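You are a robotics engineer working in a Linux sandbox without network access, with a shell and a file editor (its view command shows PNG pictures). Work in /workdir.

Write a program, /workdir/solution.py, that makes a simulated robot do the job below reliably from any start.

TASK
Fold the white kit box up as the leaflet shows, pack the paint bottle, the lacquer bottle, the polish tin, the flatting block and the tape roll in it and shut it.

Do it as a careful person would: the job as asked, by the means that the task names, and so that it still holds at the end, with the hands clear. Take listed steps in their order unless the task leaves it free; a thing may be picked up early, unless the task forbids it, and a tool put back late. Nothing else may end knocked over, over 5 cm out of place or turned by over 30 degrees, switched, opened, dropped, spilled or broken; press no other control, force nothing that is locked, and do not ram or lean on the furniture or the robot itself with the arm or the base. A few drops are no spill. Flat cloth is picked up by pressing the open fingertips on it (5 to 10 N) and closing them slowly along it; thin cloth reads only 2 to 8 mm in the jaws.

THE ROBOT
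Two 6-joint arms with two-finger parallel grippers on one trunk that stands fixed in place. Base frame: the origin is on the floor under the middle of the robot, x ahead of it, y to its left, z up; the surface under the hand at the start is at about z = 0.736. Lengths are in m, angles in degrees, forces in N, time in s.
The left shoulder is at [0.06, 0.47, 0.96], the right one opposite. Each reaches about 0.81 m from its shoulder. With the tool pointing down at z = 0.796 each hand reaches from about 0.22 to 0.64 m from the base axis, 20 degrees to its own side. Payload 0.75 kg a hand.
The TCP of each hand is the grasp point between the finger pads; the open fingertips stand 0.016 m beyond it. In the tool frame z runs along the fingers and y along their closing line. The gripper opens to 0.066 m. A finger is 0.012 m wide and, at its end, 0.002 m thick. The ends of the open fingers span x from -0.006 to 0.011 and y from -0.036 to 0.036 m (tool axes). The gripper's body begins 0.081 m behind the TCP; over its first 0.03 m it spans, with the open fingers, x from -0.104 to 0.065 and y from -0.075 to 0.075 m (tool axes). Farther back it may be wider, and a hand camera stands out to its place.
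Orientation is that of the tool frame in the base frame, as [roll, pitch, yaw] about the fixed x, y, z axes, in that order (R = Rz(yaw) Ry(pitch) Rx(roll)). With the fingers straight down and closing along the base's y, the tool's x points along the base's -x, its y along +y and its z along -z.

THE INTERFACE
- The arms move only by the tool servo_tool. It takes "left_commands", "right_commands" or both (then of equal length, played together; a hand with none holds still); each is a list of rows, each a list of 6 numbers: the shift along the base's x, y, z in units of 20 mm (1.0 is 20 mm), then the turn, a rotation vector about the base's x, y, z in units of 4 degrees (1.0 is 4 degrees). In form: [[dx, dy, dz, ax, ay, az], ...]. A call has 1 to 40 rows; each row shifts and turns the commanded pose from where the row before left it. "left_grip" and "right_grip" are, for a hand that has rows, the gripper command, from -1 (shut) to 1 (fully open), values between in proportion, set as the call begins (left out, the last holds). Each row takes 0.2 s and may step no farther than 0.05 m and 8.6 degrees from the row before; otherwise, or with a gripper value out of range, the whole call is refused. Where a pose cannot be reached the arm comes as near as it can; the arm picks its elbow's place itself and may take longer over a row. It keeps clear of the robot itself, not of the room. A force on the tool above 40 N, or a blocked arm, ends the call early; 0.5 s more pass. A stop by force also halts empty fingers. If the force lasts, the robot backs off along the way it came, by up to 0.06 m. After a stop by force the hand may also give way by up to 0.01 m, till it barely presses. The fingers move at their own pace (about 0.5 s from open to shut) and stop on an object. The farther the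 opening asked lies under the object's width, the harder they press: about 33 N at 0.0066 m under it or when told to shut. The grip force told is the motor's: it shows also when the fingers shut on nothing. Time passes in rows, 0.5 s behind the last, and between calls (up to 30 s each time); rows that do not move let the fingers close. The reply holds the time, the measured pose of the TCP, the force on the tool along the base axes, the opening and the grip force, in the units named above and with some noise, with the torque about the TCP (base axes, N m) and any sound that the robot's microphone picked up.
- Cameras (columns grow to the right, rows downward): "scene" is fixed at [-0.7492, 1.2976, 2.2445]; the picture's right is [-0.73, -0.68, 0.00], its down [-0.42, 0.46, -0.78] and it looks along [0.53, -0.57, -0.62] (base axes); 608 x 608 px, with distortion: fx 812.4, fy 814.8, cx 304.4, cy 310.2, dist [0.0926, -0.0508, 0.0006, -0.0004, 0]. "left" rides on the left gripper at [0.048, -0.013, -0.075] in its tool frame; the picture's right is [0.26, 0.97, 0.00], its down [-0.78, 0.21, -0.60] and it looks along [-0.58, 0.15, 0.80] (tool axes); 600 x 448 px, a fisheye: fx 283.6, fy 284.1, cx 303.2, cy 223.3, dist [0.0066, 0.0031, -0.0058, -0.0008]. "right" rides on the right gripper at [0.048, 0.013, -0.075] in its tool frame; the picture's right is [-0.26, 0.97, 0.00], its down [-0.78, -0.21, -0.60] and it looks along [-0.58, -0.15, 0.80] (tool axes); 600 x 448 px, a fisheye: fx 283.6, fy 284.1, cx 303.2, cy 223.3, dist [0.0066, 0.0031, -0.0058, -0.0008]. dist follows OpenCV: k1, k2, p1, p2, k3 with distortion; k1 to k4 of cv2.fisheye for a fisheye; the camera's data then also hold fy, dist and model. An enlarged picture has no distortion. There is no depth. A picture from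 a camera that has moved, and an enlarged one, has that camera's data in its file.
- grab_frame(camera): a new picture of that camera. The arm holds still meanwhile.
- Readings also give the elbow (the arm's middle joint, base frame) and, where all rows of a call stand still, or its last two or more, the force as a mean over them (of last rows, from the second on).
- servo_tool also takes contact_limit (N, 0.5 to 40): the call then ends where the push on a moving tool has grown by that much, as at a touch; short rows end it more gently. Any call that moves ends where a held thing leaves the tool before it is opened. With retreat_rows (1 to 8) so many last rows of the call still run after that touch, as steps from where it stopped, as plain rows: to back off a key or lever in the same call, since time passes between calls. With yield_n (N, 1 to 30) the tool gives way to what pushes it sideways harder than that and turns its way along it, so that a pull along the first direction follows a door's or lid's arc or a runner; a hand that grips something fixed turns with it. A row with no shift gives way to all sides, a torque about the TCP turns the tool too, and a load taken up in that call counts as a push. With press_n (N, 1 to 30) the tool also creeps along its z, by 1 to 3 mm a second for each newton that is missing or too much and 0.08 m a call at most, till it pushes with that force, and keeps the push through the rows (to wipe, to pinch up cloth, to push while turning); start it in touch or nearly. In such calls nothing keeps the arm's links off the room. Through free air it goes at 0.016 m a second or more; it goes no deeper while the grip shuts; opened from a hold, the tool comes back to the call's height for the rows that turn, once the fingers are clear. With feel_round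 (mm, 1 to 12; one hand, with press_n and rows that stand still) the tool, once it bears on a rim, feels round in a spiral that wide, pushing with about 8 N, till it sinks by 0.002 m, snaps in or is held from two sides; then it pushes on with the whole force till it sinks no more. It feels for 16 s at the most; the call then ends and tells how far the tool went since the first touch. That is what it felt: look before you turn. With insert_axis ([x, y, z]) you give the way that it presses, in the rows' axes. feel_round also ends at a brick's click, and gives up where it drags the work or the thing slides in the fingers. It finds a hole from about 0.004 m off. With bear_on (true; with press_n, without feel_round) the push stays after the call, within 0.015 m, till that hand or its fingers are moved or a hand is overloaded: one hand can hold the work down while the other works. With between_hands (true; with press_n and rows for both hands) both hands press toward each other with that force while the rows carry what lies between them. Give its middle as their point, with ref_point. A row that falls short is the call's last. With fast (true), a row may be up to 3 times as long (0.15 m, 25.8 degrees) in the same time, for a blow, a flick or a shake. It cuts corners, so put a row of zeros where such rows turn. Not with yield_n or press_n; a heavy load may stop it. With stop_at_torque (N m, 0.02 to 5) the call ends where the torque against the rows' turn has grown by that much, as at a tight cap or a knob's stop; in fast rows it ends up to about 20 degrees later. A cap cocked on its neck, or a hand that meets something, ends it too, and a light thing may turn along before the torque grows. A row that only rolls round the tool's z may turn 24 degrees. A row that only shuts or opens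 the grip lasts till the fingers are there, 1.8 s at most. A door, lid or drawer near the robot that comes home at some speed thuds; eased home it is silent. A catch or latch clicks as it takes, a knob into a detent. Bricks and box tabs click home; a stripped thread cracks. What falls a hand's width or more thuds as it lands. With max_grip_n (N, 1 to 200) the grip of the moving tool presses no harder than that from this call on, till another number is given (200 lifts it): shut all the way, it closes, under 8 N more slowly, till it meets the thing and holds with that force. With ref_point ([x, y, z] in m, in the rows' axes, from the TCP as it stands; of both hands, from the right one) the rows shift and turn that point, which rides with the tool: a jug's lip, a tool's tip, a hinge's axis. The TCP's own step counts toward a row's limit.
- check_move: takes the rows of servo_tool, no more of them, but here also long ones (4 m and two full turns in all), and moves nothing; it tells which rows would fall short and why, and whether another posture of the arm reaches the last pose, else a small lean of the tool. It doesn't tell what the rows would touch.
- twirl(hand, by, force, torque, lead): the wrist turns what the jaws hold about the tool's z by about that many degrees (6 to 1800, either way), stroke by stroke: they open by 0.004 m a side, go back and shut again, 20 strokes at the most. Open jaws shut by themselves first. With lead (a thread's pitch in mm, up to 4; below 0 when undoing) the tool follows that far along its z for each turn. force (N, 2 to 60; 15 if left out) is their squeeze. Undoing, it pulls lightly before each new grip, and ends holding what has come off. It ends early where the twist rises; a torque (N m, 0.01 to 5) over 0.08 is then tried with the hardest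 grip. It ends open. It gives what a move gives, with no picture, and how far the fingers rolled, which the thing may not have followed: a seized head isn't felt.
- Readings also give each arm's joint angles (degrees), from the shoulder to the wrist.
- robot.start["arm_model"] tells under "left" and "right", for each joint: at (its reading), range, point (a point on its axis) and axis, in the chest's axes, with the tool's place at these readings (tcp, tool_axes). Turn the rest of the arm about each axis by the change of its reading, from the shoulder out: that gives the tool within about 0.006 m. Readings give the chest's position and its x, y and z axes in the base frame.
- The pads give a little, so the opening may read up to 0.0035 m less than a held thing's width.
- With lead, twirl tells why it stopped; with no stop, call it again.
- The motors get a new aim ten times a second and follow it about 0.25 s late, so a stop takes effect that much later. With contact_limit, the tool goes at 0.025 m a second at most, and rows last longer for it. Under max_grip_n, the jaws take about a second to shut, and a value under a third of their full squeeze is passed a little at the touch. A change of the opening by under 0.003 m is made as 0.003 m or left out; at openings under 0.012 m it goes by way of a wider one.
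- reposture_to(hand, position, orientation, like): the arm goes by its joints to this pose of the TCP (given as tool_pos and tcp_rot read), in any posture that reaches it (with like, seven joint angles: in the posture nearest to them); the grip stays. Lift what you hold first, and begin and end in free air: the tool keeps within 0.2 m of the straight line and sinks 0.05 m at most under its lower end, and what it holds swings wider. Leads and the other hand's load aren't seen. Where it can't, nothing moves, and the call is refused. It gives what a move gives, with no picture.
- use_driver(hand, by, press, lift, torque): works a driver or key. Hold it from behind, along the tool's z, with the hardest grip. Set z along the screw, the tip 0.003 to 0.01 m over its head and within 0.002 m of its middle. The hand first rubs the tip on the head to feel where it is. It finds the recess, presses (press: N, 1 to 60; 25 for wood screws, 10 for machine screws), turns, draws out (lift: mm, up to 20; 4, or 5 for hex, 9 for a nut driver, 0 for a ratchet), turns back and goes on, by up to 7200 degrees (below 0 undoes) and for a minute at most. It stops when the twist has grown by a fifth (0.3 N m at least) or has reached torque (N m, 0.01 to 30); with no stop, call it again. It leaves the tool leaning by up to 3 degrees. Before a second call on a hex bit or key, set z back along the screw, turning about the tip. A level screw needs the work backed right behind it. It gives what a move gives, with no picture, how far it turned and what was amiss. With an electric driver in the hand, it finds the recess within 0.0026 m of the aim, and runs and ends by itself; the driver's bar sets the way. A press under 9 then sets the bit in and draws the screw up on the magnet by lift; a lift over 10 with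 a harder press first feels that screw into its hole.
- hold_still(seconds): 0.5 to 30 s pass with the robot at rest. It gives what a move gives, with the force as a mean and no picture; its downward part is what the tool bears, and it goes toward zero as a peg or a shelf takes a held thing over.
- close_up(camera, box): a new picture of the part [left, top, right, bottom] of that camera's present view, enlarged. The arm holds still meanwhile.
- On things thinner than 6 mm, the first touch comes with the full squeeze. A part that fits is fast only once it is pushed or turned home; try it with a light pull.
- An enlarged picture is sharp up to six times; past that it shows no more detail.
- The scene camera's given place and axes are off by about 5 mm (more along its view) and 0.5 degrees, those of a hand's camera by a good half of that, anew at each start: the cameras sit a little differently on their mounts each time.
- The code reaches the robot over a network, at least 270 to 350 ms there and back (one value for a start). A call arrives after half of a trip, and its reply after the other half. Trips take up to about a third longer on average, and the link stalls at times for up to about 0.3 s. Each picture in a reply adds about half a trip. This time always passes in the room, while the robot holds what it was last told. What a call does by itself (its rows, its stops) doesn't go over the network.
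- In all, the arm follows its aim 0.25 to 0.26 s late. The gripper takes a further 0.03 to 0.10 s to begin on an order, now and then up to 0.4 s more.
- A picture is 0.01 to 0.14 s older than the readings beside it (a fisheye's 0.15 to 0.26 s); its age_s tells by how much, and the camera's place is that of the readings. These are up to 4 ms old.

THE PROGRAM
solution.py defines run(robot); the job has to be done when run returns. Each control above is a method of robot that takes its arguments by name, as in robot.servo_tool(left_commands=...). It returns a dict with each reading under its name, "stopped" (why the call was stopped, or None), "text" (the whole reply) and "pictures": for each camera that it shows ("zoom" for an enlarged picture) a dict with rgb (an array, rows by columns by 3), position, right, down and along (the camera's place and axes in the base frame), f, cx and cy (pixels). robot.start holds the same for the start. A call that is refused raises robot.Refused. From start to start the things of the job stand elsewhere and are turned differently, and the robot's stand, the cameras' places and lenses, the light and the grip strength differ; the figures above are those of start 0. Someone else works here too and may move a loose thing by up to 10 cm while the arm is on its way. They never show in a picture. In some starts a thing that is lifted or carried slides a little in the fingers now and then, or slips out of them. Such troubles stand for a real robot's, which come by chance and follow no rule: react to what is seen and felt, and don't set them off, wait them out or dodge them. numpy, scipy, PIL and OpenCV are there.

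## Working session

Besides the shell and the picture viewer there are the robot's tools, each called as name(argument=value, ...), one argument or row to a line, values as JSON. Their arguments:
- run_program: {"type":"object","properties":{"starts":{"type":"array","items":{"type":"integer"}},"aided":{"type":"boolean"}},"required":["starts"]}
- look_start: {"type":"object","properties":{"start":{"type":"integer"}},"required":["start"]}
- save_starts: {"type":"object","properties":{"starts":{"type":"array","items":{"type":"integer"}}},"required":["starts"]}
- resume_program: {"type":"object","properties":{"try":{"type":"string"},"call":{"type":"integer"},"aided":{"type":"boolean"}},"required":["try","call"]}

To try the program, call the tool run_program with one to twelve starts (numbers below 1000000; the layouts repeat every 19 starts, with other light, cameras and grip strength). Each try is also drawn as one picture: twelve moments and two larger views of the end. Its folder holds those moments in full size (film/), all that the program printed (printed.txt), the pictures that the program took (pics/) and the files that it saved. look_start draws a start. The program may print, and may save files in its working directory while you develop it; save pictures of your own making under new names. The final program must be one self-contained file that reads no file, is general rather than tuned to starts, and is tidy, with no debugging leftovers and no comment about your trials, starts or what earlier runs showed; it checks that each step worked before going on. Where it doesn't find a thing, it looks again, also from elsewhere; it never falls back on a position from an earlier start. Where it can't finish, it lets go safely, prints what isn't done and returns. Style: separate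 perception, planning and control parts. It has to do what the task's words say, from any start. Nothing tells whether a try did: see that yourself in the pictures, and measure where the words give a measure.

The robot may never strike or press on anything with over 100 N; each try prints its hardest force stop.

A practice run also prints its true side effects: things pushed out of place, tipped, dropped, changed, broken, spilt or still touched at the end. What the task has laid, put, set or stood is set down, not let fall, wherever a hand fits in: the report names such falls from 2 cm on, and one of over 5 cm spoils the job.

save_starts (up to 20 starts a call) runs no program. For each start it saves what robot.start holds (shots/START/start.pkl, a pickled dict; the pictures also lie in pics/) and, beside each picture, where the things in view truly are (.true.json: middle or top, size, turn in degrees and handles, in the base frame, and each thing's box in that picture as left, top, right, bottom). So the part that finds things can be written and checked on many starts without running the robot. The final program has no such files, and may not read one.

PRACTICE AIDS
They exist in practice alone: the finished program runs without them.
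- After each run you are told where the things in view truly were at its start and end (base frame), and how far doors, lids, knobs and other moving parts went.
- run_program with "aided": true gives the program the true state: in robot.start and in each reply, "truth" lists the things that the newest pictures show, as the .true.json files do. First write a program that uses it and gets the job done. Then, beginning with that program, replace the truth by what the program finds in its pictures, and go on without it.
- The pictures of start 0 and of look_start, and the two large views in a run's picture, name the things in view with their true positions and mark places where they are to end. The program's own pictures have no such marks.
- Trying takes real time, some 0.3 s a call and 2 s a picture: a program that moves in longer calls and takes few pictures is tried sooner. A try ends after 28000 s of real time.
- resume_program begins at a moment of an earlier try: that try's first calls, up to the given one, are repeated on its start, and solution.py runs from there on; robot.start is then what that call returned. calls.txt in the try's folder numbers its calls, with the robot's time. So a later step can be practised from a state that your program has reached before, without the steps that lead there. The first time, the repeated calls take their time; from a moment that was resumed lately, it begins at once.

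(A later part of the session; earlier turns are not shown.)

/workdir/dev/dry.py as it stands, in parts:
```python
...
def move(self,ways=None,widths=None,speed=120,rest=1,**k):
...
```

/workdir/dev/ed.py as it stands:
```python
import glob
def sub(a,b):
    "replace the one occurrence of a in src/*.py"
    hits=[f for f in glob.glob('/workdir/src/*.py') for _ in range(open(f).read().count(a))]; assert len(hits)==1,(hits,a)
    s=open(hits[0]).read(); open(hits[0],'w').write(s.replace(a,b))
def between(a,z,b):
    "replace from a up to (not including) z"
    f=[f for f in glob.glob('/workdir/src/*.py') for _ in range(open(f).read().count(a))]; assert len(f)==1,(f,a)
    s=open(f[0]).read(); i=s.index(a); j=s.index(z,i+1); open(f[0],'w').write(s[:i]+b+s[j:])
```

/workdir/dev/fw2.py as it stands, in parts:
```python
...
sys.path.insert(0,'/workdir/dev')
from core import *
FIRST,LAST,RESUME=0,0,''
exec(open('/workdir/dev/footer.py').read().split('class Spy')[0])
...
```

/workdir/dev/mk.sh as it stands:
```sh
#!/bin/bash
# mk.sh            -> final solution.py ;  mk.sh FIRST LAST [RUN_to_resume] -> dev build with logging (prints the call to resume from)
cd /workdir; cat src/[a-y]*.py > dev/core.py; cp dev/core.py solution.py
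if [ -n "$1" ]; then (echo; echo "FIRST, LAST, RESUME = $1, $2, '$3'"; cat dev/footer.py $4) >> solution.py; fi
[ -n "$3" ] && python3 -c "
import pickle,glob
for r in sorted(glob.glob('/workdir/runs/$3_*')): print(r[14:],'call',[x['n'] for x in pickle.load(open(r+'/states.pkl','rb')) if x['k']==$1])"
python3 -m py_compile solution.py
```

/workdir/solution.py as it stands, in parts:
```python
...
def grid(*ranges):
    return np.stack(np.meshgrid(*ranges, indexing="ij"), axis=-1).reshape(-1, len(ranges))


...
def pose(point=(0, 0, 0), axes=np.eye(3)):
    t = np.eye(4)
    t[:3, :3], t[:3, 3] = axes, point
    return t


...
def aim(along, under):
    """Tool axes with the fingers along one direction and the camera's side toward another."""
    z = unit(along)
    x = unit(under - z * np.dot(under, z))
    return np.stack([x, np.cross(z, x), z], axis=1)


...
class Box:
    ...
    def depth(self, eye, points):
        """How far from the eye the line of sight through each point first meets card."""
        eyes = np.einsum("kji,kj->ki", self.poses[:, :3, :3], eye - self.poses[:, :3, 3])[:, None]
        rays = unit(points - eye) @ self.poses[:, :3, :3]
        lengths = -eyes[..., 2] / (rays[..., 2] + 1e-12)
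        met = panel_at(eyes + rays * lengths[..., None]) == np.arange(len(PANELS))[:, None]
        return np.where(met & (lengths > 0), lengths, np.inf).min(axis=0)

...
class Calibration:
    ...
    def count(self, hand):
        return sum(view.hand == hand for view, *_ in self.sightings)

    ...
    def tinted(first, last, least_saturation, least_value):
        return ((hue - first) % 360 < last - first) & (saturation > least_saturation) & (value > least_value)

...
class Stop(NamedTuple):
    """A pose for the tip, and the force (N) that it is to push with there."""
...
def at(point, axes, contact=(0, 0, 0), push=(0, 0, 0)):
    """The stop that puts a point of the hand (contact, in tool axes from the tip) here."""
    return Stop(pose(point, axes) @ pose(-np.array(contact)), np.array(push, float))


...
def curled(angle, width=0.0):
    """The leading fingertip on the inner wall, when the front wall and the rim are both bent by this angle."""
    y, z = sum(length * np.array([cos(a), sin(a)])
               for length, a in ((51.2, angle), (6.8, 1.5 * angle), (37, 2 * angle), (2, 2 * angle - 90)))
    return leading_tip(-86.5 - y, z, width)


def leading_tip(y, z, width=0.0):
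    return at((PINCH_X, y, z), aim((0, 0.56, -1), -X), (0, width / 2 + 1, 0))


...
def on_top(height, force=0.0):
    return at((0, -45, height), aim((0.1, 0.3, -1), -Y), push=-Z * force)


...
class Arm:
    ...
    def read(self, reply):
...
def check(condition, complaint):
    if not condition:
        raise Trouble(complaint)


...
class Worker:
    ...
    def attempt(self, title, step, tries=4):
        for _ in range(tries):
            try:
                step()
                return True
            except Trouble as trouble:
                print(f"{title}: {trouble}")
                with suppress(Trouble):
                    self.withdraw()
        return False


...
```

```bash
cd /workdir && PYTHONPATH=dev python3 - <<'E'
from ed import sub
sub("for width in (26, 26, 29, 29, 32, 32, 35):","for width in (26, 28, 30, 32, 32, 34, 34, 36, 36, 36):")
E
cat src/a_base.py; sed -n 41,140p src/b1_box.py; sed -n '/^def ear_way/,/^def leading_tip/p' src/c1_fold.py; sed -n '/^LID_SHAPES/,$p' src/c1_fold.py
```

```text
"""Folds the white kit box up from its flat blank, packs five things in it and shuts it."""

import re
from contextlib import suppress
from functools import cached_property, partial
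from typing import NamedTuple

import cv2
import numpy as np
from scipy.optimize import least_squares
from scipy.spatial import KDTree
from scipy.spatial.transform import Rotation

# ============================================================== geometry helpers
# Lengths are in millimetres; poses are 4 x 4 matrices.

X, Y, Z = np.eye(3)
HANDS = ("left", "right")


def unit(v):
    v = np.asarray(v, float)
    return v / np.linalg.norm(v, axis=-1, keepdims=True)


def dot(a, b):
    return np.sum(a * b, axis=-1)


def sin(degrees):
    return np.sin(np.radians(degrees))


def cos(degrees):
    return np.cos(np.radians(degrees))


def grid(*ranges):
    return np.stack(np.meshgrid(*ranges, indexing="ij"), axis=-1).reshape(-1, len(ranges))


def around(reach, step):
    return np.arange(-int(reach / step), int(reach / step) + 1) * float(step)


def from_rotvec(v):
    return cv2.Rodrigues(np.asarray(v, float))[0]


def to_rotvec(m):
    skew = np.array([m[2, 1] - m[1, 2], m[0, 2] - m[2, 0], m[1, 0] - m[0, 1]]) / 2
    angle = np.arctan2(np.linalg.norm(skew), (np.trace(m) - 1) / 2)
    return skew / np.sinc(angle / np.pi) if angle < 3 else Rotation.from_matrix(m).as_rotvec()


def turn(axis, degrees):
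    return from_rotvec(unit(axis) * np.radians(degrees))


def pose(point=(0, 0, 0), axes=np.eye(3)):
    t = np.eye(4)
    t[:3, :3], t[:3, 3] = axes, point
    return t


def nudge(values):
    """The pose for a shift (mm) and a rotation vector (degrees)."""
    return pose(values[:3], from_rotvec(np.radians(values[3:])))


def inverse(t):
    return pose(-t[:3, :3].T @ t[:3, 3], t[:3, :3].T)


def apply(t, points):
    return np.asarray(points, float) @ t[:3, :3].T + t[:3, 3]


def about(point, axis, degrees):
    r = turn(axis, degrees)
    return pose(point - r @ point, r)


def gap(a, b):
    """Shift (mm) and rotation vector (rad) that lead from pose a to pose b."""
    return b[:3, 3] - a[:3, 3], to_rotvec(b[:3, :3] @ a[:3, :3].T)


def is_near(a, b, length=15.0, degrees=25.0):
    shift, spin = gap(a, b)
    return np.linalg.norm(shift) < length and np.linalg.norm(spin) < np.radians(degrees)


def blend(a, b, share):
    shift, spin = gap(a, b)
    return pose(a[:3, 3] + shift * share, from_rotvec(spin * share) @ a[:3, :3])


def wrap(degrees, period=360.0):
    return (degrees + period / 2) % period - period / 2


# ============================================================== arm model

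SHOULDER = {"left": np.array([60.0, 470.0, 960.0]), "right": np.array([60.0, -470.0, 960.0])}
READ_SIGN = {"left": np.array([-1, 1, 1, -1, 1, -1]), "right": np.ones(6)}
JOINT_LOW = np.radians([-175, -104, 2, -175, -105, -175])
JOINT_HIGH = np.radians([175, 70, 178, 175, 126, 175])
UPPER_ARM = np.array([59.55, 0.0, 300.0])
FOREARM, WRIST_TO_TCP = 300.0, 199.74
FULL_OPEN = 66.0
ROUGH_TABLE_HEIGHT = 738.0
TIP = pose((3.0, 0.0, 16.0))  # the point between the fingertips, in the tool frame


def chain(hand, q):
    """The tip's pose, and a point on and the direction of each joint's axis."""
    r1 = from_rotvec(Z * q[0])
    elbow = SHOULDER[hand] + r1 @ from_rotvec(Y * q[1]) @ UPPER_ARM
    r3 = r1 @ from_rotvec(Y * (q[1] + q[2] - np.pi / 2))
    wrist = elbow + r3[:, 0] * FOREARM
    r4 = r3 @ from_rotvec(X * q[3])
    r5 = r4 @ from_rotvec(Y * q[4])
    r = r5 @ from_rotvec(X * q[5]) @ turn(Y, 90)
    points = np.array([SHOULDER[hand], SHOULDER[hand], elbow, wrist, wrist, wrist])
    axes = np.array([Z, r1[:, 1], r1[:, 1], r3[:, 0], r4[:, 1], r5[:, 0]])
    return pose(wrist + r[:, 2] * WRIST_TO_TCP, r) @ TIP, points, axes


def forward(hand, q):
    return chain(hand, q)[0]


def wrist_of(tip):
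    return apply(tip, -TIP[:3, 3] - Z * WRIST_TO_TCP)


def joints_for(hand, tip):
    """Joint angles for a tip pose (elbow up, wrist bent down); stretched if it is too far."""
    w = wrist_of(tip) - SHOULDER[hand]
    heading, reach, span = np.arctan2(w[1], w[0]), np.hypot(w[0], w[1]), np.linalg.norm(w)
    upper = np.linalg.norm(UPPER_ARM)
    rise = np.arctan2(w[2], reach) + np.arccos(min(1.0, (upper**2 + span**2 - FOREARM**2) / (2 * upper * span)))
    shoulder = np.pi / 2 - rise - np.arctan2(UPPER_ARM[0], UPPER_ARM[2])
    pitch = np.arctan2(upper * np.sin(rise) - w[2], reach - upper * np.cos(rise))
    m = (from_rotvec(Z * heading) @ from_rotvec(Y * pitch)).T @ tip[:3, :3] @ turn(Y, -90)
    return np.array([heading, shoulder, pitch - shoulder + np.pi / 2, np.arctan2(m[1, 0], -m[2, 0]),
                     np.arccos(np.clip(m[0, 0], -1, 1)), np.arctan2(m[0, 1], m[0, 2])])


def gravity_torque(hand, q):
    """The torque of the arm's own weight about each joint, in N m."""
    tip, points, axes = chain(hand, q)
    _, shoulder, elbow, wrist = points[:4]
    links = ((0.93, shoulder + 0.7 * (elbow - shoulder), 2), (0.9, elbow + 0.65 * (wrist - elbow), 3),
             (0.7, wrist + tip[:3, :3] @ (-20, 0, 100), 6))
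    return sum(np.cross(axes, middle - points)[:, 2] * -0.00981 * mass * (np.arange(6) < joints)
               for mass, middle, joints in links)


def sag(hand, q):
    return np.radians([0, 0.12, 0.15, 0.85, 0.65, 0]) * gravity_torque(hand, q)


def aim(along, under):
    """Tool axes with the fingers along one direction and the camera's side toward another."""
    z = unit(along)
    x = unit(under - z * np.dot(under, z))
    return np.stack([x, np.cross(z, x), z], axis=1)

PANELS = make_panels()
SLOTS = [np.array([(36, -83.3), (36, -79), (71, -79), (71, -83.3)]) - (shift, 0) for shift in (0, 107)]
PATTERN_CORNER, PATTERN_CELL = np.array([-150.0, -200.0]), 0.25


def make_pattern():
    """A raster of the blank that holds each panel's number, and -1 off the card."""
    pattern = np.full((2200, 1200), -1, np.int8)
    for number, outline in list(enumerate(p[3] for p in PANELS.values())) + [(-1, slot) for slot in SLOTS]:
        cv2.fillPoly(pattern, [np.round((outline - PATTERN_CORNER) / PATTERN_CELL).astype(np.int32)], number)
    return pattern


PATTERN = make_pattern()


def panel_at(points):
    cells = np.clip((points[..., :2] - PATTERN_CORNER) / PATTERN_CELL + 0.5, 0, (1199, 2199)).astype(int)
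    return PATTERN[cells[..., 1], cells[..., 0]]


def make_edges(spacing=4.0):
    """Points along all edges: panel number, point, outward normal, and face (1 or -1 at a cut, 0 at a crease)."""
    edges = []
    for number, outline in list(enumerate(p[3] for p in PANELS.values())) + [(0, slot) for slot in SLOTS]:
        for a, b in zip(outline, np.roll(outline, -1, axis=0)):
            count = int(np.linalg.norm(b - a) / spacing)
            normal = np.cross(unit(np.r_[b - a, 0]), Z)
            for share in (np.arange(count) + 0.5) / count if count > 1 else []:
                point = np.r_[a + (b - a) * share, 0]
                neighbour = panel_at(point + normal * 0.8)
                faces = (1, -1) if neighbour < 0 else (0,) if neighbour < number else ()
                edges += [(number, point + Z * face * CARD / 2, normal, face) for face in faces]
    return [np.array(column) for column in zip(*edges)]


EDGE_PANEL, EDGE_POINT, EDGE_NORMAL, EDGE_FACE = make_edges()


class Box:
    """Where the box lies and how far each crease is folded (degrees).

    With side -1 the lid lies to the right and the frame is mirrored, so x still points away from the robot.
    """

    def __init__(self, spot, height, side, folds=None):
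        self.spot, self.height, self.side = np.array(spot, float), height, side  # spot: x, y, yaw
        self.folds = dict.fromkeys(PANELS, 0.0) | (folds or {})
        self.tucked = self.folds["back"] + self.folds["lid"] > 168
        self.place = pose((spot[0], spot[1], height), turn(Z, spot[2]) * (1, side, 1))

    def changed(self, by=(0, 0, 0), folds=None):
        return Box(self.spot + by, self.height, self.side, self.folds | (folds or {}))

    @cached_property
    def poses(self):
        """For each panel, the transform from the flat blank to the base frame."""
        poses = {}
        for name, (parent, point, axis, _) in PANELS.items():
            fold = 92 if name == "flap" and self.tucked else self.folds[name]
            poses[name] = self.place if parent is None else poses[parent] @ about(point, axis, fold)
        return np.array(list(poses.values()))

    def carry(self, panels, points):
        return np.einsum("nij,nj->ni", self.poses[panels, :3, :3], points) + self.poses[panels, :3, 3]

    def depth(self, eye, points):
        """How far from the eye the line of sight through each point first meets card."""
        eyes = np.einsum("kji,kj->ki", self.poses[:, :3, :3], eye - self.poses[:, :3, 3])[:, None]
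        rays = unit(points - eye) @ self.poses[:, :3, :3]
        lengths = -eyes[..., 2] / (rays[..., 2] + 1e-12)
        met = panel_at(eyes + rays * lengths[..., None]) == np.arange(len(PANELS))[:, None]
        return np.where(met & (lengths > 0), lengths, np.inf).min(axis=0)

    def edges(self, eye, band=1.5):
        """The edge points that show as a step from white to dark, with this wide a band on either side.

        Returns their panels, their places and the directions toward the dark side.
        """
        points = self.carry(EDGE_PANEL, EDGE_POINT)
        normals = self.carry(EDGE_PANEL, EDGE_POINT + EDGE_NORMAL) - points
        ups, rays = self.poses[EDGE_PANEL, :3, 2], unit(points - eye)
        faces = ups * EDGE_FACE[:, None]
        cut_width = -dot(normals, rays) * CARD * (EDGE_FACE != 0)
        darkward = unit(np.cross(np.cross(ups, normals), rays))
        darkward *= np.sign(dot(darkward, np.where(cut_width[:, None] > 0, -faces, normals)))[:, None]
        points = points + darkward * (EDGE_FACE == 0)[:, None] * CARD / 2
        dark = cut_width > band * 0.8
        wrapped = np.array([name.startswith("front ear") for name in PANELS]) & (self.folds["rim"] > 70)
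        kept = np.flatnonzero((dark | (dot(faces, rays) <= 0)) & ~wrapped[EDGE_PANEL])
        points, step = points[kept], darkward[kept] * (band + 1)
        shown = ((self.depth(eye, points) > np.linalg.norm(points - eye, axis=1) - 4)
                 & np.isfinite(self.depth(eye, points - step)) & (dark[kept] | np.isinf(self.depth(eye, points + step))))
        return EDGE_PANEL[kept[shown]], points[shown], darkward[kept[shown]]


def ear_way(name, lean_factor):
    """Stops that sweep an ear inward, low down where that doesn't tip its side; the last five let it go."""
    s, t = 1 if name[-1] == "+" else -1, 1 if name.startswith("back") else -1
    arm = 43 - t

    def stop(a, back=0.0, height=None):
        face = np.array([-s * cos(a), -t * sin(a), 0])
        lean = np.array([0.03 * (s < 0), -t * (np.interp(a, (0, 90), (0.15, 0.4)) if s < 0 and t < 0 else 0.55), 0])
        share = np.clip((a - 60) / 50 if s < 0 else (a - 100) / 40, 0, 1)
        under = turn(Z, s * t * np.interp(a, (105, 150), (0, 48))) @ (t * Y)
        axes = aim(lean * (1 - share) + face * 0.5 * lean_factor * share - Z, under)
        point = (s * (98 - arm * sin(a)), t * (83 + arm * cos(a) + back),
                 height or np.interp(a, (0, 60, 110, 150), (12, 13, 16, 10)))
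        return at(point - face * (1.5 + 6 * abs(axes[:, 0] @ face)), axes, (0, s * t * EAR_WIDTH / 2, 0))

    return [*map(stop, (-40, 0, 20, 40, 65, 90, 110, 125, 138, 150, 130, 110, 90)), stop(90, 22), stop(90, 40, 75)]


PINCH_X = 58.0  # in line with a tab
LOCKED = {"front": 90, "rim": 81, "inner": 99, "side+": 89, "side-": 89, "front ear+": 90, "front ear-": 90}
FRONT_WALL_SHAPES = [dict(zip(("front", "rim", "inner"), folds)) for folds in
                     [(90, 81, 99), *grid([87], [35, 50, 65], [75, 90, 105]), *grid(range(0, 70, 8), [10, 25, 50, 80], [0, 20, 50])]]


def curled(angle, width=0.0):
    """The leading fingertip on the inner wall, when the front wall and the rim are both bent by this angle."""
    y, z = sum(length * np.array([cos(a), sin(a)])
               for length, a in ((51.2, angle), (6.8, 1.5 * angle), (37, 2 * angle), (2, 2 * angle - 90)))
    return leading_tip(-86.5 - y, z, width)


def leading_tip(y, z, width=0.0):
LID_SHAPES = [{"back": back, "lid": lid} for back, lid in
              [*grid(range(10, 45, 3), [0]), *grid(range(30, 90, 7), range(10, 81, 5)), *grid([88], range(70, 97, 2))]]


def tray_stop(y, z):
    """Both open fingertips against the front wall, so that the tray can't slide."""
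    return at((0, y, z), aim((0.1, 1.2, -1), -Y), (-5, 0, 0))


def behind_lid(back, lid, lean, along, width, off=3.0):
    """One fingertip on the lid's outside, so far along it from its crease."""
    return at(on_lid("lid", 137.4 + along, -off, back, lid), aim((0.05, -lean, -1), -X), (0, -width / 2, 0))


def lid_ways(back, lid):
    """Stops that push the lid upright, and those that fold it over with a finger on either side of its crease."""
    if lid < 25:
        pushes = (back, 0, 1.3, 148), (36, 0, 1.5, 135), (55, 15, 1.2, 120), (60, 30, 1.2, 70), (62, 30, 1.2, 40)
    else:  # a lid that is creased already is pushed at its root, or its wings would meet the ears
        pushes = (back, 0, 1.5, 8), (65, 0, 1.5, 6), (80, 0, 1.5, 3)
    way = [behind_lid(max(back, b), max(lid, l), lean, along, PUSH_WIDTH) for b, l, lean, along in pushes]
    first = behind_lid(back, lid, *pushes[0][2:], PUSH_WIDTH, 16)
    straddle = [behind_lid(b, l, lean, along, STRADDLE_WIDTH)
                for b, l, lean, along in ((80, 35, 1.2, 35), (90, 45, 1.2, 37), (90, 62, 1, 37)) if l >= min(lid, 45)]
    return [first.placed(pose(Y * 60)), first] + way[1:], straddle


def tuck(lid, tilt, along):
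    """The upper fingertip on the lid, so far along it; the hand tilts so that the lower one is in front of the flap."""
    axes = turn(X, tilt + lid - 90) @ aim((0.05, 0, -1), -X)
    return at(on_lid("lid", 137.4 + along, -1.5, 90.3, lid), axes, (0, TUCK_WIDTH / 2, 0))


LANDING_WAY = [tuck(33, 48, 146), tuck(44, 33, 147), tuck(55, 30, 148), tuck(65, 30, 148)]
TUCKING_WAY = [tuck(65, 30, 99), tuck(71, 30, 100), tuck(77, 30, 102), tuck(81, 16, 112), tuck(86, 0, 125)]


def on_top(height, force=0.0):
    return at((0, -45, height), aim((0.1, 0.3, -1), -Y), push=-Z * force)


def angles(name, low, high, step=2.5):
    return [{name: a} for a in np.arange(low, high + 0.1, step)]
```

```bash
cd /workdir && dev/mk.sh && (python3 -m pyflakes solution.py 2>&1 | head); awk 'length>120{n++} length>130{print FILENAME": "FNR": "length} END{print n" lines >120"}' solution.py; python3 - <<'E'
import ast,re,collections
s=open('/workdir/solution.py').read(); t=ast.parse(s); words=collections.Counter(re.findall(r'\w+',s))
names=[n.name for n in ast.walk(t) if isinstance(n,(ast.FunctionDef,ast.ClassDef))]+[x.id for n in t.body if isinstance(n,ast.Assign) for x in ast.walk(n.targets[0]) if isinstance(x,ast.Name)]
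print('unused:',[n for n in names if words[n]<2])
top=[n.name for n in t.body if isinstance(n,(ast.FunctionDef,ast.ClassDef))]; print('dups',[n for n,c in collections.Counter(top).items() if c>1])
print([m.start() and s[:m.start()].count('\n') for m in re.finditer(r'\n{4,}',s)], [s[:m.start()].count('\n') for m in re.finditer(r'[^\n]\n{1,2}# =====',s)])
E
```

```text
python3.13: No module named pyflakes
solution.py: 937: 133
solution.py: 1162: 131
9 lines >120
unused: ['run', 'READ_SIGN']
dups []
[1460] [11]
```

```bash
cd /workdir && grep -ln READ_SIGN dev/*.py; PYTHONPATH=dev python3 - <<'E'
from ed import sub, between
import re,glob
sub("""READ_SIGN = {"left": np.array([-1, 1, 1, -1, 1, -1]), "right": np.ones(6)}
""","")
sub("def curled(angle, width=0.0):","def curled(angle):")
sub("return leading_tip(-86.5 - y, z, width)","return leading_tip(-86.5 - y, z)")
sub("""def on_top(height, force=0.0):
    return at((0, -45, height), aim((0.1, 0.3, -1), -Y), push=-Z * force)""","""def on_top(height):
    return at((0, -45, height), aim((0.1, 0.3, -1), -Y))""")
between("FRONT_WALL_SHAPES = [","\n\n\ndef curled","""FRONT_WALL_SHAPES = [dict(zip(("front", "rim", "inner"), folds))
                     for folds in [(90, 81, 99), *grid([87], [35, 50, 65], [75, 90, 105]),
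                                   *grid(range(0, 70, 8), [10, 25, 50, 80], [0, 20, 50])]]""")
sub("""            except Trouble as trouble:
                print(f"{title}: {trouble}")""","""            except (Trouble, ValueError, cv2.error) as trouble:  # the last two, where a picture gives nothing to fit
                print(f"{title}: {trouble}")""")
s=open('src/d_control.py').read(); open('src/d_control.py','w').write(s.rstrip('\n')+'\n')
s=open('dev/dry.py').read()
if 'READ_SIGN' in s: open('dev/dry.py','w').write(s.replace('from core import *','from core import *\nREAD_SIGN = {"left": np.array([-1, 1, 1, -1, 1, -1]), "right": np.ones(6)}',1))
E
dev/mk.sh; awk 'length>120{print FNR": "$0}' solution.py
```

```text
dev/core.py
dev/core2.py
302:                  & np.isfinite(self.depth(eye, points - step)) & (dark[kept] | np.isinf(self.depth(eye, points + step))))
520:             "yellow": tinted(34, 78, 0.42, 0.5), "blue": tinted(165, 245, 0.15, 0.3), "table": tinted(165, 245, 0.22, 0.22),
601:             share = cv2.filter2D(tops[colour, height], -1, np.float32(mask / mask.sum()), borderType=cv2.BORDER_CONSTANT)
1117:     others = [outline(other, item) for other, item in scene.items.items() if other != name and not is_packed(other, item, box)]
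1162:     points = np.vstack([np.linspace(a, b, int(np.linalg.norm(b - a) / 25) + 2)[:-1] for a, b in zip(corners, corners[1:])] + [end])
1461:     return int(max(max(np.linalg.norm(shift) / length, np.degrees(np.linalg.norm(spin)) / degrees) for shift, spin in gaps)) + 1
1568:                 self.mover.move({hand: [Stop(arm.tip), Stop(pose(Z * 10) @ arm.tip @ pose(-Z * 50))]}, speed=60, free=True)
1843:         check(self.folds["front"] > 80 and (clicked or self.folds["rim"] + self.folds["inner"] > 165), "the tabs aren't home")
```

```bash
cd /workdir && PYTHONPATH=dev python3 - <<'E'
from ed import sub, between
sub("""                 & np.isfinite(self.depth(eye, points - step)) & (dark""","""                 & np.isfinite(self.depth(eye, points - step))
                 & (dark""")
between("""            "yellow": tinted(34""","""    white = (sat""","""            "yellow": tinted(34, 78, 0.42, 0.5), "purple": tinted(249, 320, 0.28, 0.38),
            "blue": tinted(165, 245, 0.15, 0.3), "table": tinted(165, 245, 0.22, 0.22),
            "dark": value < 0.33, "black": value < 0.22}
""")
sub("""np.float32(mask / mask.sum()), borderType""","""np.float32(mask / mask.sum()),
                                 borderType""")
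sub("""in scene.items.items() if other != name and not is_packed""","""in scene.items.items()
              if other != name and not is_packed""")
sub(""" / 25) + 2)[:-1] for a, b in zip""",""" / 25) + 2)[:-1]
                        for a, b in zip""")
sub("""np.degrees(np.linalg.norm(spin)) / degrees) for shift""","""np.degrees(np.linalg.norm(spin)) / degrees)
                   for shift""")
sub("""                self.mover.move({hand: [Stop(arm.tip), Stop(pose(Z * 10) @ arm.tip @ pose(-Z * 50))]}, speed=60, free=True)
""","""                way = [Stop(arm.tip), Stop(pose(Z * 10) @ arm.tip @ pose(-Z * 50))]
                self.mover.move({hand: way}, speed=60, free=True)
""")
sub("""        check(self.folds["front"] > 80 and (clicked or self.folds["rim"] + self.folds["inner"] > 165), "the tabs aren't home")
""","""        doubled = self.folds["rim"] + self.folds["inner"] > 165
        check(self.folds["front"] > 80 and (clicked or doubled), "the tabs aren't home")
""")
E
dev/mk.sh; wc -l solution.py; md5sum solution.py; cp solution.py old/final_099.py; grep -nE "open\(|pickle|truth|import os" solution.py; python3 dev/dry.py 6 14 17 2>&1 | tail -4 | cut -c1-200
```

```text
1974 solution.py
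1f71fb6a1996e6b2b772b05f448bc386  solution.py
1265:    """What is known of one arm: readings, the last command, and how both differ from the truth."""
START 6
TROUBLE the inner wall doesn't fold down
  !! raise_back_wall:1904/pin:1528 {'r cam/inner': 7}
  !! raise_back_wall:1913/inspect:1522/travel:1507/travel:1451 {'r cam/inner': 7}
```

run_program(
  starts=[73,74,75,76,77,79,80,81,82,83,84,85],
)

```text
start 73: the program ran to its end; ended at 1146 s after 496 calls; force stops 0; side effects: none; picture: runs/099_start73/film.png
truly, at the start (base frame, m): white kit box middle [0.459, -0.042, 0.737], turned 4.0 degrees; paint bottle middle [0.347, -0.333, 0.746], turned 46.0 degrees; white kit box inside top [0.459, -0.041, 0.738], turned 4.0 degrees; lacquer bottle middle [0.564, -0.457, 0.746], turned 74.0 degrees; polish tin middle [0.523, -0.339, 0.745], turned -38.0 degrees; flatting block middle [0.5, 0.425, 0.745], turned 148.0 degrees; tape roll middle [0.672, 0.29, 0.744], turned 39.0 degrees; white kit box inner wall middle [0.47, -0.212, 0.737], turned to -0.0 degrees (shut 90.0, open 0.0); white kit box wall top middle [0.469, -0.183, 0.737], turned to -0.0 degrees (shut 90.0, open 0.0); white kit box front wall middle [0.467, -0.154, 0.737], turned to -0.0 degrees (shut 90.0, open 0.0); white kit box left back ear middle [0.33, 0.061, 0.737], turned to 0.0 degrees (shut 90.0, open 0.0); white kit box left front ear middle [0.345, -0.163, 0.737], turned to -0.0 degrees (shut 90.0, open 0.0); white kit box left lid wing middle [0.333, 0.172, 0.737], turned to 0.0 degrees (shut 90.0, open 0.0); white kit box back wall middle [0.452, 0.07, 0.737], turned to -0.0 degrees (shut 90.0, open 0.0); white kit box left side middle [0.337, -0.05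, 0.737], turned to 0.0 degrees (shut 90.0, open 0.0); white kit box lid middle [0.445, 0.176, 0.737], turned to -0.0 degrees (shut 90.0, open 0.0)
truly, at the end (base frame, m): white kit box middle [0.398, -0.055, 0.737], turned 0.0 degrees; white kit box wall top middle [0.398, -0.138, 0.788], turned to 79.7 degrees (shut 90.0, open 0.0); white kit box front wall middle [0.398, -0.142, 0.762], turned to 89.5 degrees (shut 90.0, open 0.0); white kit box inner wall middle [0.398, -0.134, 0.764], turned to 99.4 degrees (shut 90.0, open 0.0); white kit box lid flap middle [0.398, -0.13, 0.767], turned to 87.4 degrees (shut 90.0, open 0.0); white kit box lid middle [0.398, -0.048, 0.788], turned to 92.3 degrees (shut 90.0, open 0.0); white kit box left side middle [0.301, -0.055, 0.762], turned to 89.2 degrees (shut 90.0, open 0.0); white kit box back wall middle [0.398, 0.033, 0.762], turned to 87.5 degrees (shut 90.0, open 0.0); white kit box right side middle [0.495, -0.054, 0.762], turned to 89.2 degrees (shut 90.0, open 0.0)
truly, parts that move: white kit box inner wall turns from 90 (shut) to 0 (open) degrees: -0 at the start, -0 to 110.1 on the way, 99.4 at the end; white kit box wall top turns from 90 (shut) to 0 (open) degrees: -0 at the start, -0 to 82.3 on the way, 79.7 at the end; white kit box front wall turns from 90 (shut) to 0 (open) degrees: -0 at the start, -0 to 92.3 on the way, 89.5 at the end; white kit box left back ear turns from 90 (shut) to 0 (open) degrees: 0 at the start, -8.9 to 147.4 on the way, 89.5 at the end; white kit box left front ear turns from 90 (shut) to 0 (open) degrees: -0 at the start, -21.7 to 150.6 on the way, 89.6 at the end; white kit box left lid wing turns from 90 (shut) to 0 (open) degrees: 0 at the start, -1 to 162.1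 on the way, 96.1 at the end; white kit box back wall turns from 90 (shut) to 0 (open) degrees: -0 at the start, -0.1 to 90.5 on the way, 87.5 at the end; white kit box left side turns from 90 (shut) to 0 (open) degrees: 0 at the start, -0.1 to 143.9 on the way, 89.2 at the end
The box is folded, packed and shut.

start 74: the program ran to its end; ended at 1250 s after 542 calls; force stops 0; side effects: none; picture: runs/099_start74/film.png
truly, at the start (base frame, m): white kit box middle [0.484, -0.065, 0.741], turned -13.0 degrees; paint bottle middle [0.361, -0.506, 0.751], turned -32.0 degrees; white kit box inside top [0.485, -0.064, 0.743], turned -13.0 degrees; lacquer bottle middle [0.32, -0.287, 0.751], turned 47.0 degrees; polish tin middle [0.479, -0.453, 0.75], turned 72.0 degrees; flatting block middle [0.462, 0.358, 0.75], turned -39.0 degrees; tape roll middle [0.638, 0.331, 0.749], turned -56.0 degrees; white kit box left back ear middle [0.391, 0.071, 0.741], turned to 0.0 degrees (shut 90.0, open 0.0); white kit box left side middle [0.365, -0.038, 0.741], turned to 0.0 degrees (shut 90.0, open 0.0); white kit box left lid wing middle [0.426, 0.177, 0.741], turned to 0.0 degrees (shut 90.0, open 0.0); white kit box back wall middle [0.51, 0.044, 0.741], turned to -0.0 degrees (shut 90.0, open 0.0); white kit box lid middle [0.534, 0.148, 0.741], turned to 0.0 degrees (shut 90.0, open 0.0); white kit box left front ear middle [0.34, -0.147, 0.741], turned to -0.0 degrees (shut 90.0, open 0.0); white kit box inner wall middle [0.446, -0.231, 0.741], turned to -0.0 degrees (shut 90.0, open 0.0); white kit box wall top middle [0.452, -0.203, 0.741], turned to -0.0 degrees (shut 90.0, open 0.0); white kit box front wall middle [0.459, -0.175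, 0.741], turned to -0.0 degrees (shut 90.0, open 0.0)
truly, at the end (base frame, m): white kit box wall top middle [0.395, -0.142, 0.793], turned to 78.4 degrees (shut 90.0, open 0.0); white kit box front wall middle [0.395, -0.146, 0.767], turned to 89.6 degrees (shut 90.0, open 0.0); white kit box inner wall middle [0.395, -0.139, 0.769], turned to 100.6 degrees (shut 90.0, open 0.0); white kit box lid flap middle [0.395, -0.134, 0.771], turned to 87.3 degrees (shut 90.0, open 0.0); white kit box lid middle [0.397, -0.052, 0.792], turned to 92.4 degrees (shut 90.0, open 0.0); white kit box left lid wing middle [0.307, -0.053, 0.773], turned to 94.5 degrees (shut 90.0, open 0.0); white kit box left side middle [0.3, -0.057, 0.767], turned to 89.3 degrees (shut 90.0, open 0.0); white kit box back wall middle [0.399, 0.029, 0.767], turned to 87.5 degrees (shut 90.0, open 0.0); white kit box right side middle [0.494, -0.061, 0.767], turned to 89.3 degrees (shut 90.0, open 0.0); leaflet middle [0.774, -0.207, 0.872], turned -100.0 degrees
truly, parts that move: white kit box left back ear turns from 90 (shut) to 0 (open) degrees: 0 at the start, -9 to 146.9 on the way, 89.5 at the end; white kit box left side turns from 90 (shut) to 0 (open) degrees: 0 at the start, 0 to 143.8 on the way, 89.3 at the end; white kit box left lid wing turns from 90 (shut) to 0 (open) degrees: 0 at the start, 0 to 159.3 on the way, 94.5 at the end; white kit box back wall turns from 90 (shut) to 0 (open) degrees: -0 at the start, -0.3 to 90.5 on the way, 87.5 at the end; white kit box lid turns from 90 (shut) to 0 (open) degrees: 0 at the start, -2.5 to 92.4 on the way, 92.4 at the end; white kit box left front ear turns from 90 (shut) to 0 (open) degrees: -0 at the start, -21.5 to 149.4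 on the way, 89.6 at the end; white kit box inner wall turns from 90 (shut) to 0 (open) degrees: -0 at the start, -0 to 117.9 on the way, 100.6 at the end; white kit box wall top turns from 90 (shut) to 0 (open) degrees: -0 at the start, -0 to 81.8 on the way, 78.4 at the end
The box is folded, packed and shut.

start 75: the program ran to its end; ended at 1240 s after 544 calls; force stops 0; side effects: none; picture: runs/099_start75/film.png
truly, at the start (base frame, m): white kit box middle [0.487, -0.022, 0.75], turned 21.0 degrees; paint bottle middle [0.402, -0.261, 0.759], turned -90.0 degrees; white kit box inside top [0.486, -0.02, 0.751], turned 21.0 degrees; lacquer bottle middle [0.456, -0.373, 0.759], turned -58.0 degrees; polish tin middle [0.633, -0.448, 0.758], turned -75.0 degrees; flatting block middle [0.566, 0.533, 0.758], turned 91.0 degrees; tape roll middle [0.472, 0.458, 0.757], turned -64.0 degrees; white kit box left front ear middle [0.413, -0.17, 0.75], turned to -0.0 degrees (shut 90.0, open 0.0); white kit box left side middle [0.373, -0.065, 0.75], turned to 0.0 degrees (shut 90.0, open 0.0); white kit box front wall middle [0.527, -0.127, 0.75], turned to -0.0 degrees (shut 90.0, open 0.0); white kit box wall top middle [0.537, -0.154, 0.75], turned to -0.0 degrees (shut 90.0, open 0.0); white kit box left lid wing middle [0.303, 0.147, 0.75], turned to 0.0 degrees (shut 90.0, open 0.0); white kit box inner wall middle [0.547, -0.18, 0.75], turned to -0.0 degrees (shut 90.0, open 0.0); white kit box left back ear middle [0.333, 0.039, 0.75], turned to 0.0 degrees (shut 90.0, open 0.0); white kit box lid middle [0.409, 0.183, 0.75], turned to -0.0 degrees (shut 90.0, open 0.0); white kit box back wall middle [0.447, 0.083, 0.75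], turned to -0.0 degrees (shut 90.0, open 0.0)
truly, at the end (base frame, m): white kit box wall top middle [0.414, -0.13, 0.801], turned to 87.8 degrees (shut 90.0, open 0.0); white kit box front wall middle [0.414, -0.133, 0.775], turned to 89.4 degrees (shut 90.0, open 0.0); white kit box inner wall middle [0.414, -0.126, 0.776], turned to 91.4 degrees (shut 90.0, open 0.0); white kit box lid flap middle [0.414, -0.121, 0.778], turned to 86.9 degrees (shut 90.0, open 0.0); white kit box left side middle [0.316, -0.047, 0.775], turned to 89.3 degrees (shut 90.0, open 0.0); white kit box lid middle [0.413, -0.039, 0.8], turned to 92.8 degrees (shut 90.0, open 0.0); white kit box left lid wing middle [0.322, -0.043, 0.78], turned to 92.6 degrees (shut 90.0, open 0.0); white kit box back wall middle [0.412, 0.041, 0.775], turned to 87.6 degrees (shut 90.0, open 0.0); white kit box right side middle [0.51, -0.046, 0.775], turned to 89.3 degrees (shut 90.0, open 0.0)
truly, parts that move: white kit box left front ear turns from 90 (shut) to 0 (open) degrees: -0 at the start, -23.9 to 151.8 on the way, 89.6 at the end; white kit box left side turns from 90 (shut) to 0 (open) degrees: 0 at the start, -0.5 to 144.7 on the way, 89.3 at the end; white kit box front wall turns from 90 (shut) to 0 (open) degrees: -0 at the start, -0 to 91.3 on the way, 89.4 at the end; white kit box wall top turns from 90 (shut) to 0 (open) degrees: -0 at the start, -0 to 97.3 on the way, 87.8 at the end; white kit box left lid wing turns from 90 (shut) to 0 (open) degrees: 0 at the start, -0.6 to 156.2 on the way, 92.6 at the end; white kit box inner wall turns from 90 (shut) to 0 (open) degrees: -0 at the start, -1.2 to 109.3 on the way, 91.4 at the end; white kit box left back ear turns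 from 90 (shut) to 0 (open) degrees: 0 at the start, -10.5 to 148 on the way, 89.5 at the end; white kit box lid turns from 90 (shut) to 0 (open) degrees: -0 at the start, -2.3 to 92.8 on the way, 92.8 at the end
lock the front wall: the inner wall doesn't fold down
The box is folded, packed and shut.

start 76: the program ran to its end; ended at 1177 s after 538 calls; force stops 0; side effects: none; picture: runs/099_start76/film.png
truly, at the start (base frame, m): white kit box middle [0.404, -0.024, 0.747], turned -7.0 degrees; paint bottle middle [0.253, -0.343, 0.756], turned 104.0 degrees; white kit box inside top [0.404, -0.022, 0.748], turned -7.0 degrees; lacquer bottle middle [0.412, -0.33, 0.756], turned -64.0 degrees; polish tin middle [0.555, -0.292, 0.755], turned 45.0 degrees; flatting block middle [0.302, 0.375, 0.755], turned -122.0 degrees; tape roll middle [0.514, 0.416, 0.754], turned -108.0 degrees; white kit box left back ear middle [0.297, 0.102, 0.747], turned to 0.0 degrees (shut 90.0, open 0.0); white kit box left lid wing middle [0.321, 0.211, 0.747], turned to 0.0 degrees (shut 90.0, open 0.0); white kit box back wall middle [0.418, 0.088, 0.747], turned to -0.0 degrees (shut 90.0, open 0.0); white kit box lid middle [0.431, 0.194, 0.747], turned to 0.0 degrees (shut 90.0, open 0.0); white kit box left side middle [0.283, -0.009, 0.747], turned to 0.0 degrees (shut 90.0, open 0.0); white kit box lid flap middle [0.444, 0.296, 0.747], turned to 0.0 degrees (shut 90.0, open 0.0); white kit box inner wall middle [0.383, -0.192, 0.747], turned to -0.0 degrees (shut 90.0, open 0.0); white kit box wall top middle [0.387, -0.164, 0.747], turned to -0.0 degrees (shut 90.0, open 0.0); white kit box right back ear middle [0.539, 0.072, 0.747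], turned to 0.0 degrees (shut 90.0, open 0.0)
truly, at the end (base frame, m): white kit box middle [0.403, -0.049, 0.747], turned 0.0 degrees; white kit box wall top middle [0.403, -0.132, 0.798], turned to 78.5 degrees (shut 90.0, open 0.0); white kit box front wall middle [0.403, -0.136, 0.772], turned to 89.6 degrees (shut 90.0, open 0.0); white kit box inner wall middle [0.403, -0.129, 0.774], turned to 100.5 degrees (shut 90.0, open 0.0); white kit box lid flap middle [0.403, -0.124, 0.777], turned to 87.5 degrees (shut 90.0, open 0.0); white kit box lid middle [0.404, -0.042, 0.798], turned to 92.2 degrees (shut 90.0, open 0.0); white kit box left side middle [0.307, -0.048, 0.772], turned to 89.2 degrees (shut 90.0, open 0.0); white kit box back wall middle [0.404, 0.039, 0.772], turned to 87.5 degrees (shut 90.0, open 0.0); white kit box right side middle [0.5, -0.05, 0.772], turned to 89.2 degrees (shut 90.0, open 0.0); leaflet middle [0.756, 0.15, 0.878], turned -80.0 degrees
truly, parts that move: white kit box left back ear turns from 90 (shut) to 0 (open) degrees: 0 at the start, -8.9 to 147.7 on the way, 89.6 at the end; white kit box left lid wing turns from 90 (shut) to 0 (open) degrees: 0 at the start, 0 to 162.4 on the way, 96.3 at the end; white kit box back wall turns from 90 (shut) to 0 (open) degrees: -0 at the start, -0.1 to 90.5 on the way, 87.5 at the end; white kit box lid turns from 90 (shut) to 0 (open) degrees: 0 at the start, -2.3 to 92.2 on the way, 92.2 at the end; white kit box left side turns from 90 (shut) to 0 (open) degrees: 0 at the start, 0 to 143.8 on the way, 89.2 at the end; white kit box lid flap turns from 90 (shut) to 0 (open) degrees: 0 at the start, 0 to 99 on the way, 87.5 at the end; white kit box inner wall turns from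 90 (shut) to 0 (open) degrees: -0 at the start, -0 to 121.2 on the way, 100.5 at the end; white kit box wall top turns from 90 (shut) to 0 (open) degrees: -0 at the start, -0 to 82.1 on the way, 78.5 at the end
The box is folded, packed and shut.

start 77: the program ran to its end; ended at 1199 s after 521 calls; force stops 0; side effects: none; picture: runs/099_start77/film.png
truly, at the start (base frame, m): white kit box middle [0.376, -0.05, 0.742], turned 14.0 degrees; paint bottle middle [0.493, -0.382, 0.751], turned 160.0 degrees; white kit box inside top [0.376, -0.049, 0.743], turned 14.0 degrees; lacquer bottle middle [0.426, -0.313, 0.751], turned 2.0 degrees; polish tin middle [0.62, -0.253, 0.75], turned 50.0 degrees; flatting block middle [0.254, 0.381, 0.75], turned 126.0 degrees; tape roll middle [0.373, 0.498, 0.749], turned 109.0 degrees; white kit box right lid wing middle [0.432, 0.192, 0.742], turned to 0.0 degrees (shut 90.0, open 0.0); white kit box lid middle [0.324, 0.163, 0.742], turned to 0.0 degrees (shut 90.0, open 0.0); white kit box right back ear middle [0.468, 0.087, 0.742], turned to 0.0 degrees (shut 90.0, open 0.0); white kit box back wall middle [0.35, 0.059, 0.742], turned to -0.0 degrees (shut 90.0, open 0.0); white kit box inner wall middle [0.416, -0.215, 0.742], turned to -0.0 degrees (shut 90.0, open 0.0); white kit box wall top middle [0.409, -0.188, 0.742], turned to -0.0 degrees (shut 90.0, open 0.0); white kit box front wall middle [0.403, -0.159, 0.742], turned to -0.0 degrees (shut 90.0, open 0.0); white kit box lid flap middle [0.3, 0.262, 0.742], turned to 0.0 degrees (shut 90.0, open 0.0); white kit box left front ear middle [0.284, -0.189, 0.742], turned to -0.0 degrees (shut 90.0, open 0.0)
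truly, at the end (base frame, m): white kit box middle [0.404, -0.058, 0.742], turned 0.0 degrees; white kit box wall top middle [0.404, -0.142, 0.793], turned to 77.9 degrees (shut 90.0, open 0.0); white kit box front wall middle [0.404, -0.145, 0.767], turned to 89.6 degrees (shut 90.0, open 0.0); white kit box inner wall middle [0.404, -0.138, 0.769], turned to 101.1 degrees (shut 90.0, open 0.0); white kit box lid flap middle [0.404, -0.134, 0.773], turned to 90.6 degrees (shut 90.0, open 0.0); white kit box lid middle [0.404, -0.053, 0.793], turned to 89.5 degrees (shut 90.0, open 0.0); white kit box left lid wing middle [0.313, -0.057, 0.774], turned to 95.0 degrees (shut 90.0, open 0.0); white kit box left side middle [0.307, -0.058, 0.767], turned to 89.2 degrees (shut 90.0, open 0.0); white kit box back wall middle [0.404, 0.029, 0.767], turned to 90.0 degrees (shut 90.0, open 0.0); white kit box right side middle [0.5, -0.058, 0.767], turned to 89.2 degrees (shut 90.0, open 0.0)
truly, parts that move: white kit box right lid wing turns from 90 (shut) to 0 (open) degrees: 0 at the start, 0 to 167.3 on the way, 99.5 at the end; white kit box lid turns from 90 (shut) to 0 (open) degrees: 0 at the start, -0.7 to 89.5 on the way, 89.5 at the end; white kit box right back ear turns from 90 (shut) to 0 (open) degrees: 0 at the start, -6.7 to 150 on the way, 89.6 at the end; white kit box back wall turns from 90 (shut) to 0 (open) degrees: -0 at the start, -0.1 to 90.5 on the way, 90 at the end; white kit box inner wall turns from 90 (shut) to 0 (open) degrees: -0 at the start, -0 to 121.5 on the way, 101.1 at the end; white kit box wall top turns from 90 (shut) to 0 (open) degrees: -0 at the start, -0 to 81.1 on the way, 77.9 at the end; white kit box front wall turns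 from 90 (shut) to 0 (open) degrees: -0 at the start, -0 to 92 on the way, 89.6 at the end; white kit box lid flap turns from 90 (shut) to 0 (open) degrees: 0 at the start, 0 to 98.4 on the way, 90.6 at the end
The box is folded, packed and shut.

start 79: the program ran to its end; ended at 1167 s after 509 calls; force stops 0; side effects: none; picture: runs/099_start79/film.png
truly, at the start (base frame, m): white kit box middle [0.446, 0.1, 0.743], turned -4.0 degrees; paint bottle middle [0.381, -0.228, 0.753], turned 158.0 degrees; white kit box inside top [0.446, 0.102, 0.745], turned -4.0 degrees; lacquer bottle middle [0.485, -0.271, 0.753], turned 11.0 degrees; polish tin middle [0.605, -0.165, 0.752], turned -48.0 degrees; flatting block middle [0.305, 0.55, 0.752], turned -27.0 degrees; tape roll middle [0.417, 0.528, 0.751], turned -5.0 degrees; white kit box left back ear middle [0.331, 0.219, 0.743], turned to 0.0 degrees (shut 90.0, open 0.0); white kit box back wall middle [0.453, 0.212, 0.743], turned to -0.0 degrees (shut 90.0, open 0.0); white kit box left lid wing middle [0.348, 0.329, 0.743], turned to 0.0 degrees (shut 90.0, open 0.0); white kit box left side middle [0.324, 0.108, 0.743], turned to 0.0 degrees (shut 90.0, open 0.0); white kit box lid middle [0.459, 0.319, 0.743], turned to 0.0 degrees (shut 90.0, open 0.0); white kit box left front ear middle [0.317, -0.005, 0.743], turned to -0.0 degrees (shut 90.0, open 0.0); white kit box wall top middle [0.437, -0.041, 0.743], turned to -0.0 degrees (shut 90.0, open 0.0); white kit box inner wall middle [0.435, -0.069, 0.743], turned to -0.0 degrees (shut 90.0, open 0.0); white kit box front wall middle [0.439, -0.012, 0.743], turned to -0.0 degrees (shut 90.0, open 0.0)
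truly, at the end (base frame, m): white kit box middle [0.409, -0.049, 0.743], turned 1.0 degrees; white kit box wall top middle [0.411, -0.133, 0.795], turned to 79.3 degrees (shut 90.0, open 0.0); white kit box front wall middle [0.411, -0.136, 0.769], turned to 89.5 degrees (shut 90.0, open 0.0); white kit box inner wall middle [0.41, -0.129, 0.77], turned to 99.8 degrees (shut 90.0, open 0.0); white kit box lid flap middle [0.41, -0.124, 0.774], turned to 87.6 degrees (shut 90.0, open 0.0); white kit box lid middle [0.409, -0.042, 0.795], turned to 92.0 degrees (shut 90.0, open 0.0); white kit box left side middle [0.312, -0.051, 0.769], turned to 89.2 degrees (shut 90.0, open 0.0); white kit box back wall middle [0.407, 0.039, 0.769], turned to 87.5 degrees (shut 90.0, open 0.0); white kit box right side middle [0.506, -0.047, 0.769], turned to 89.2 degrees (shut 90.0, open 0.0); leaflet middle [0.746, 0.305, 0.874], turned -98.0 degrees
truly, parts that move: white kit box left back ear turns from 90 (shut) to 0 (open) degrees: 0 at the start, -6 to 148.1 on the way, 89.5 at the end; white kit box back wall turns from 90 (shut) to 0 (open) degrees: -0 at the start, -0 to 90.5 on the way, 87.5 at the end; white kit box left lid wing turns from 90 (shut) to 0 (open) degrees: 0 at the start, 0 to 163.2 on the way, 96.9 at the end; white kit box left side turns from 90 (shut) to 0 (open) degrees: 0 at the start, 0 to 142.4 on the way, 89.2 at the end; white kit box lid turns from 90 (shut) to 0 (open) degrees: 0 at the start, -0.1 to 92 on the way, 92 at the end; white kit box left front ear turns from 90 (shut) to 0 (open) degrees: -0 at the start, -17.6 to 149.4 on the way, 89.6 at the end; white kit box wall top turns from 90 (shut) to 0 (open) degrees: -0 at the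 start, -0 to 82.8 on the way, 79.3 at the end; white kit box inner wall turns from 90 (shut) to 0 (open) degrees: -0 at the start, -0 to 121.1 on the way, 99.8 at the end
The box is folded, packed and shut.

start 80: the program ran to its end; ended at 1236 s after 535 calls; force stops 1, the hardest at 40 N; side effects: none; picture: runs/099_start80/film.png
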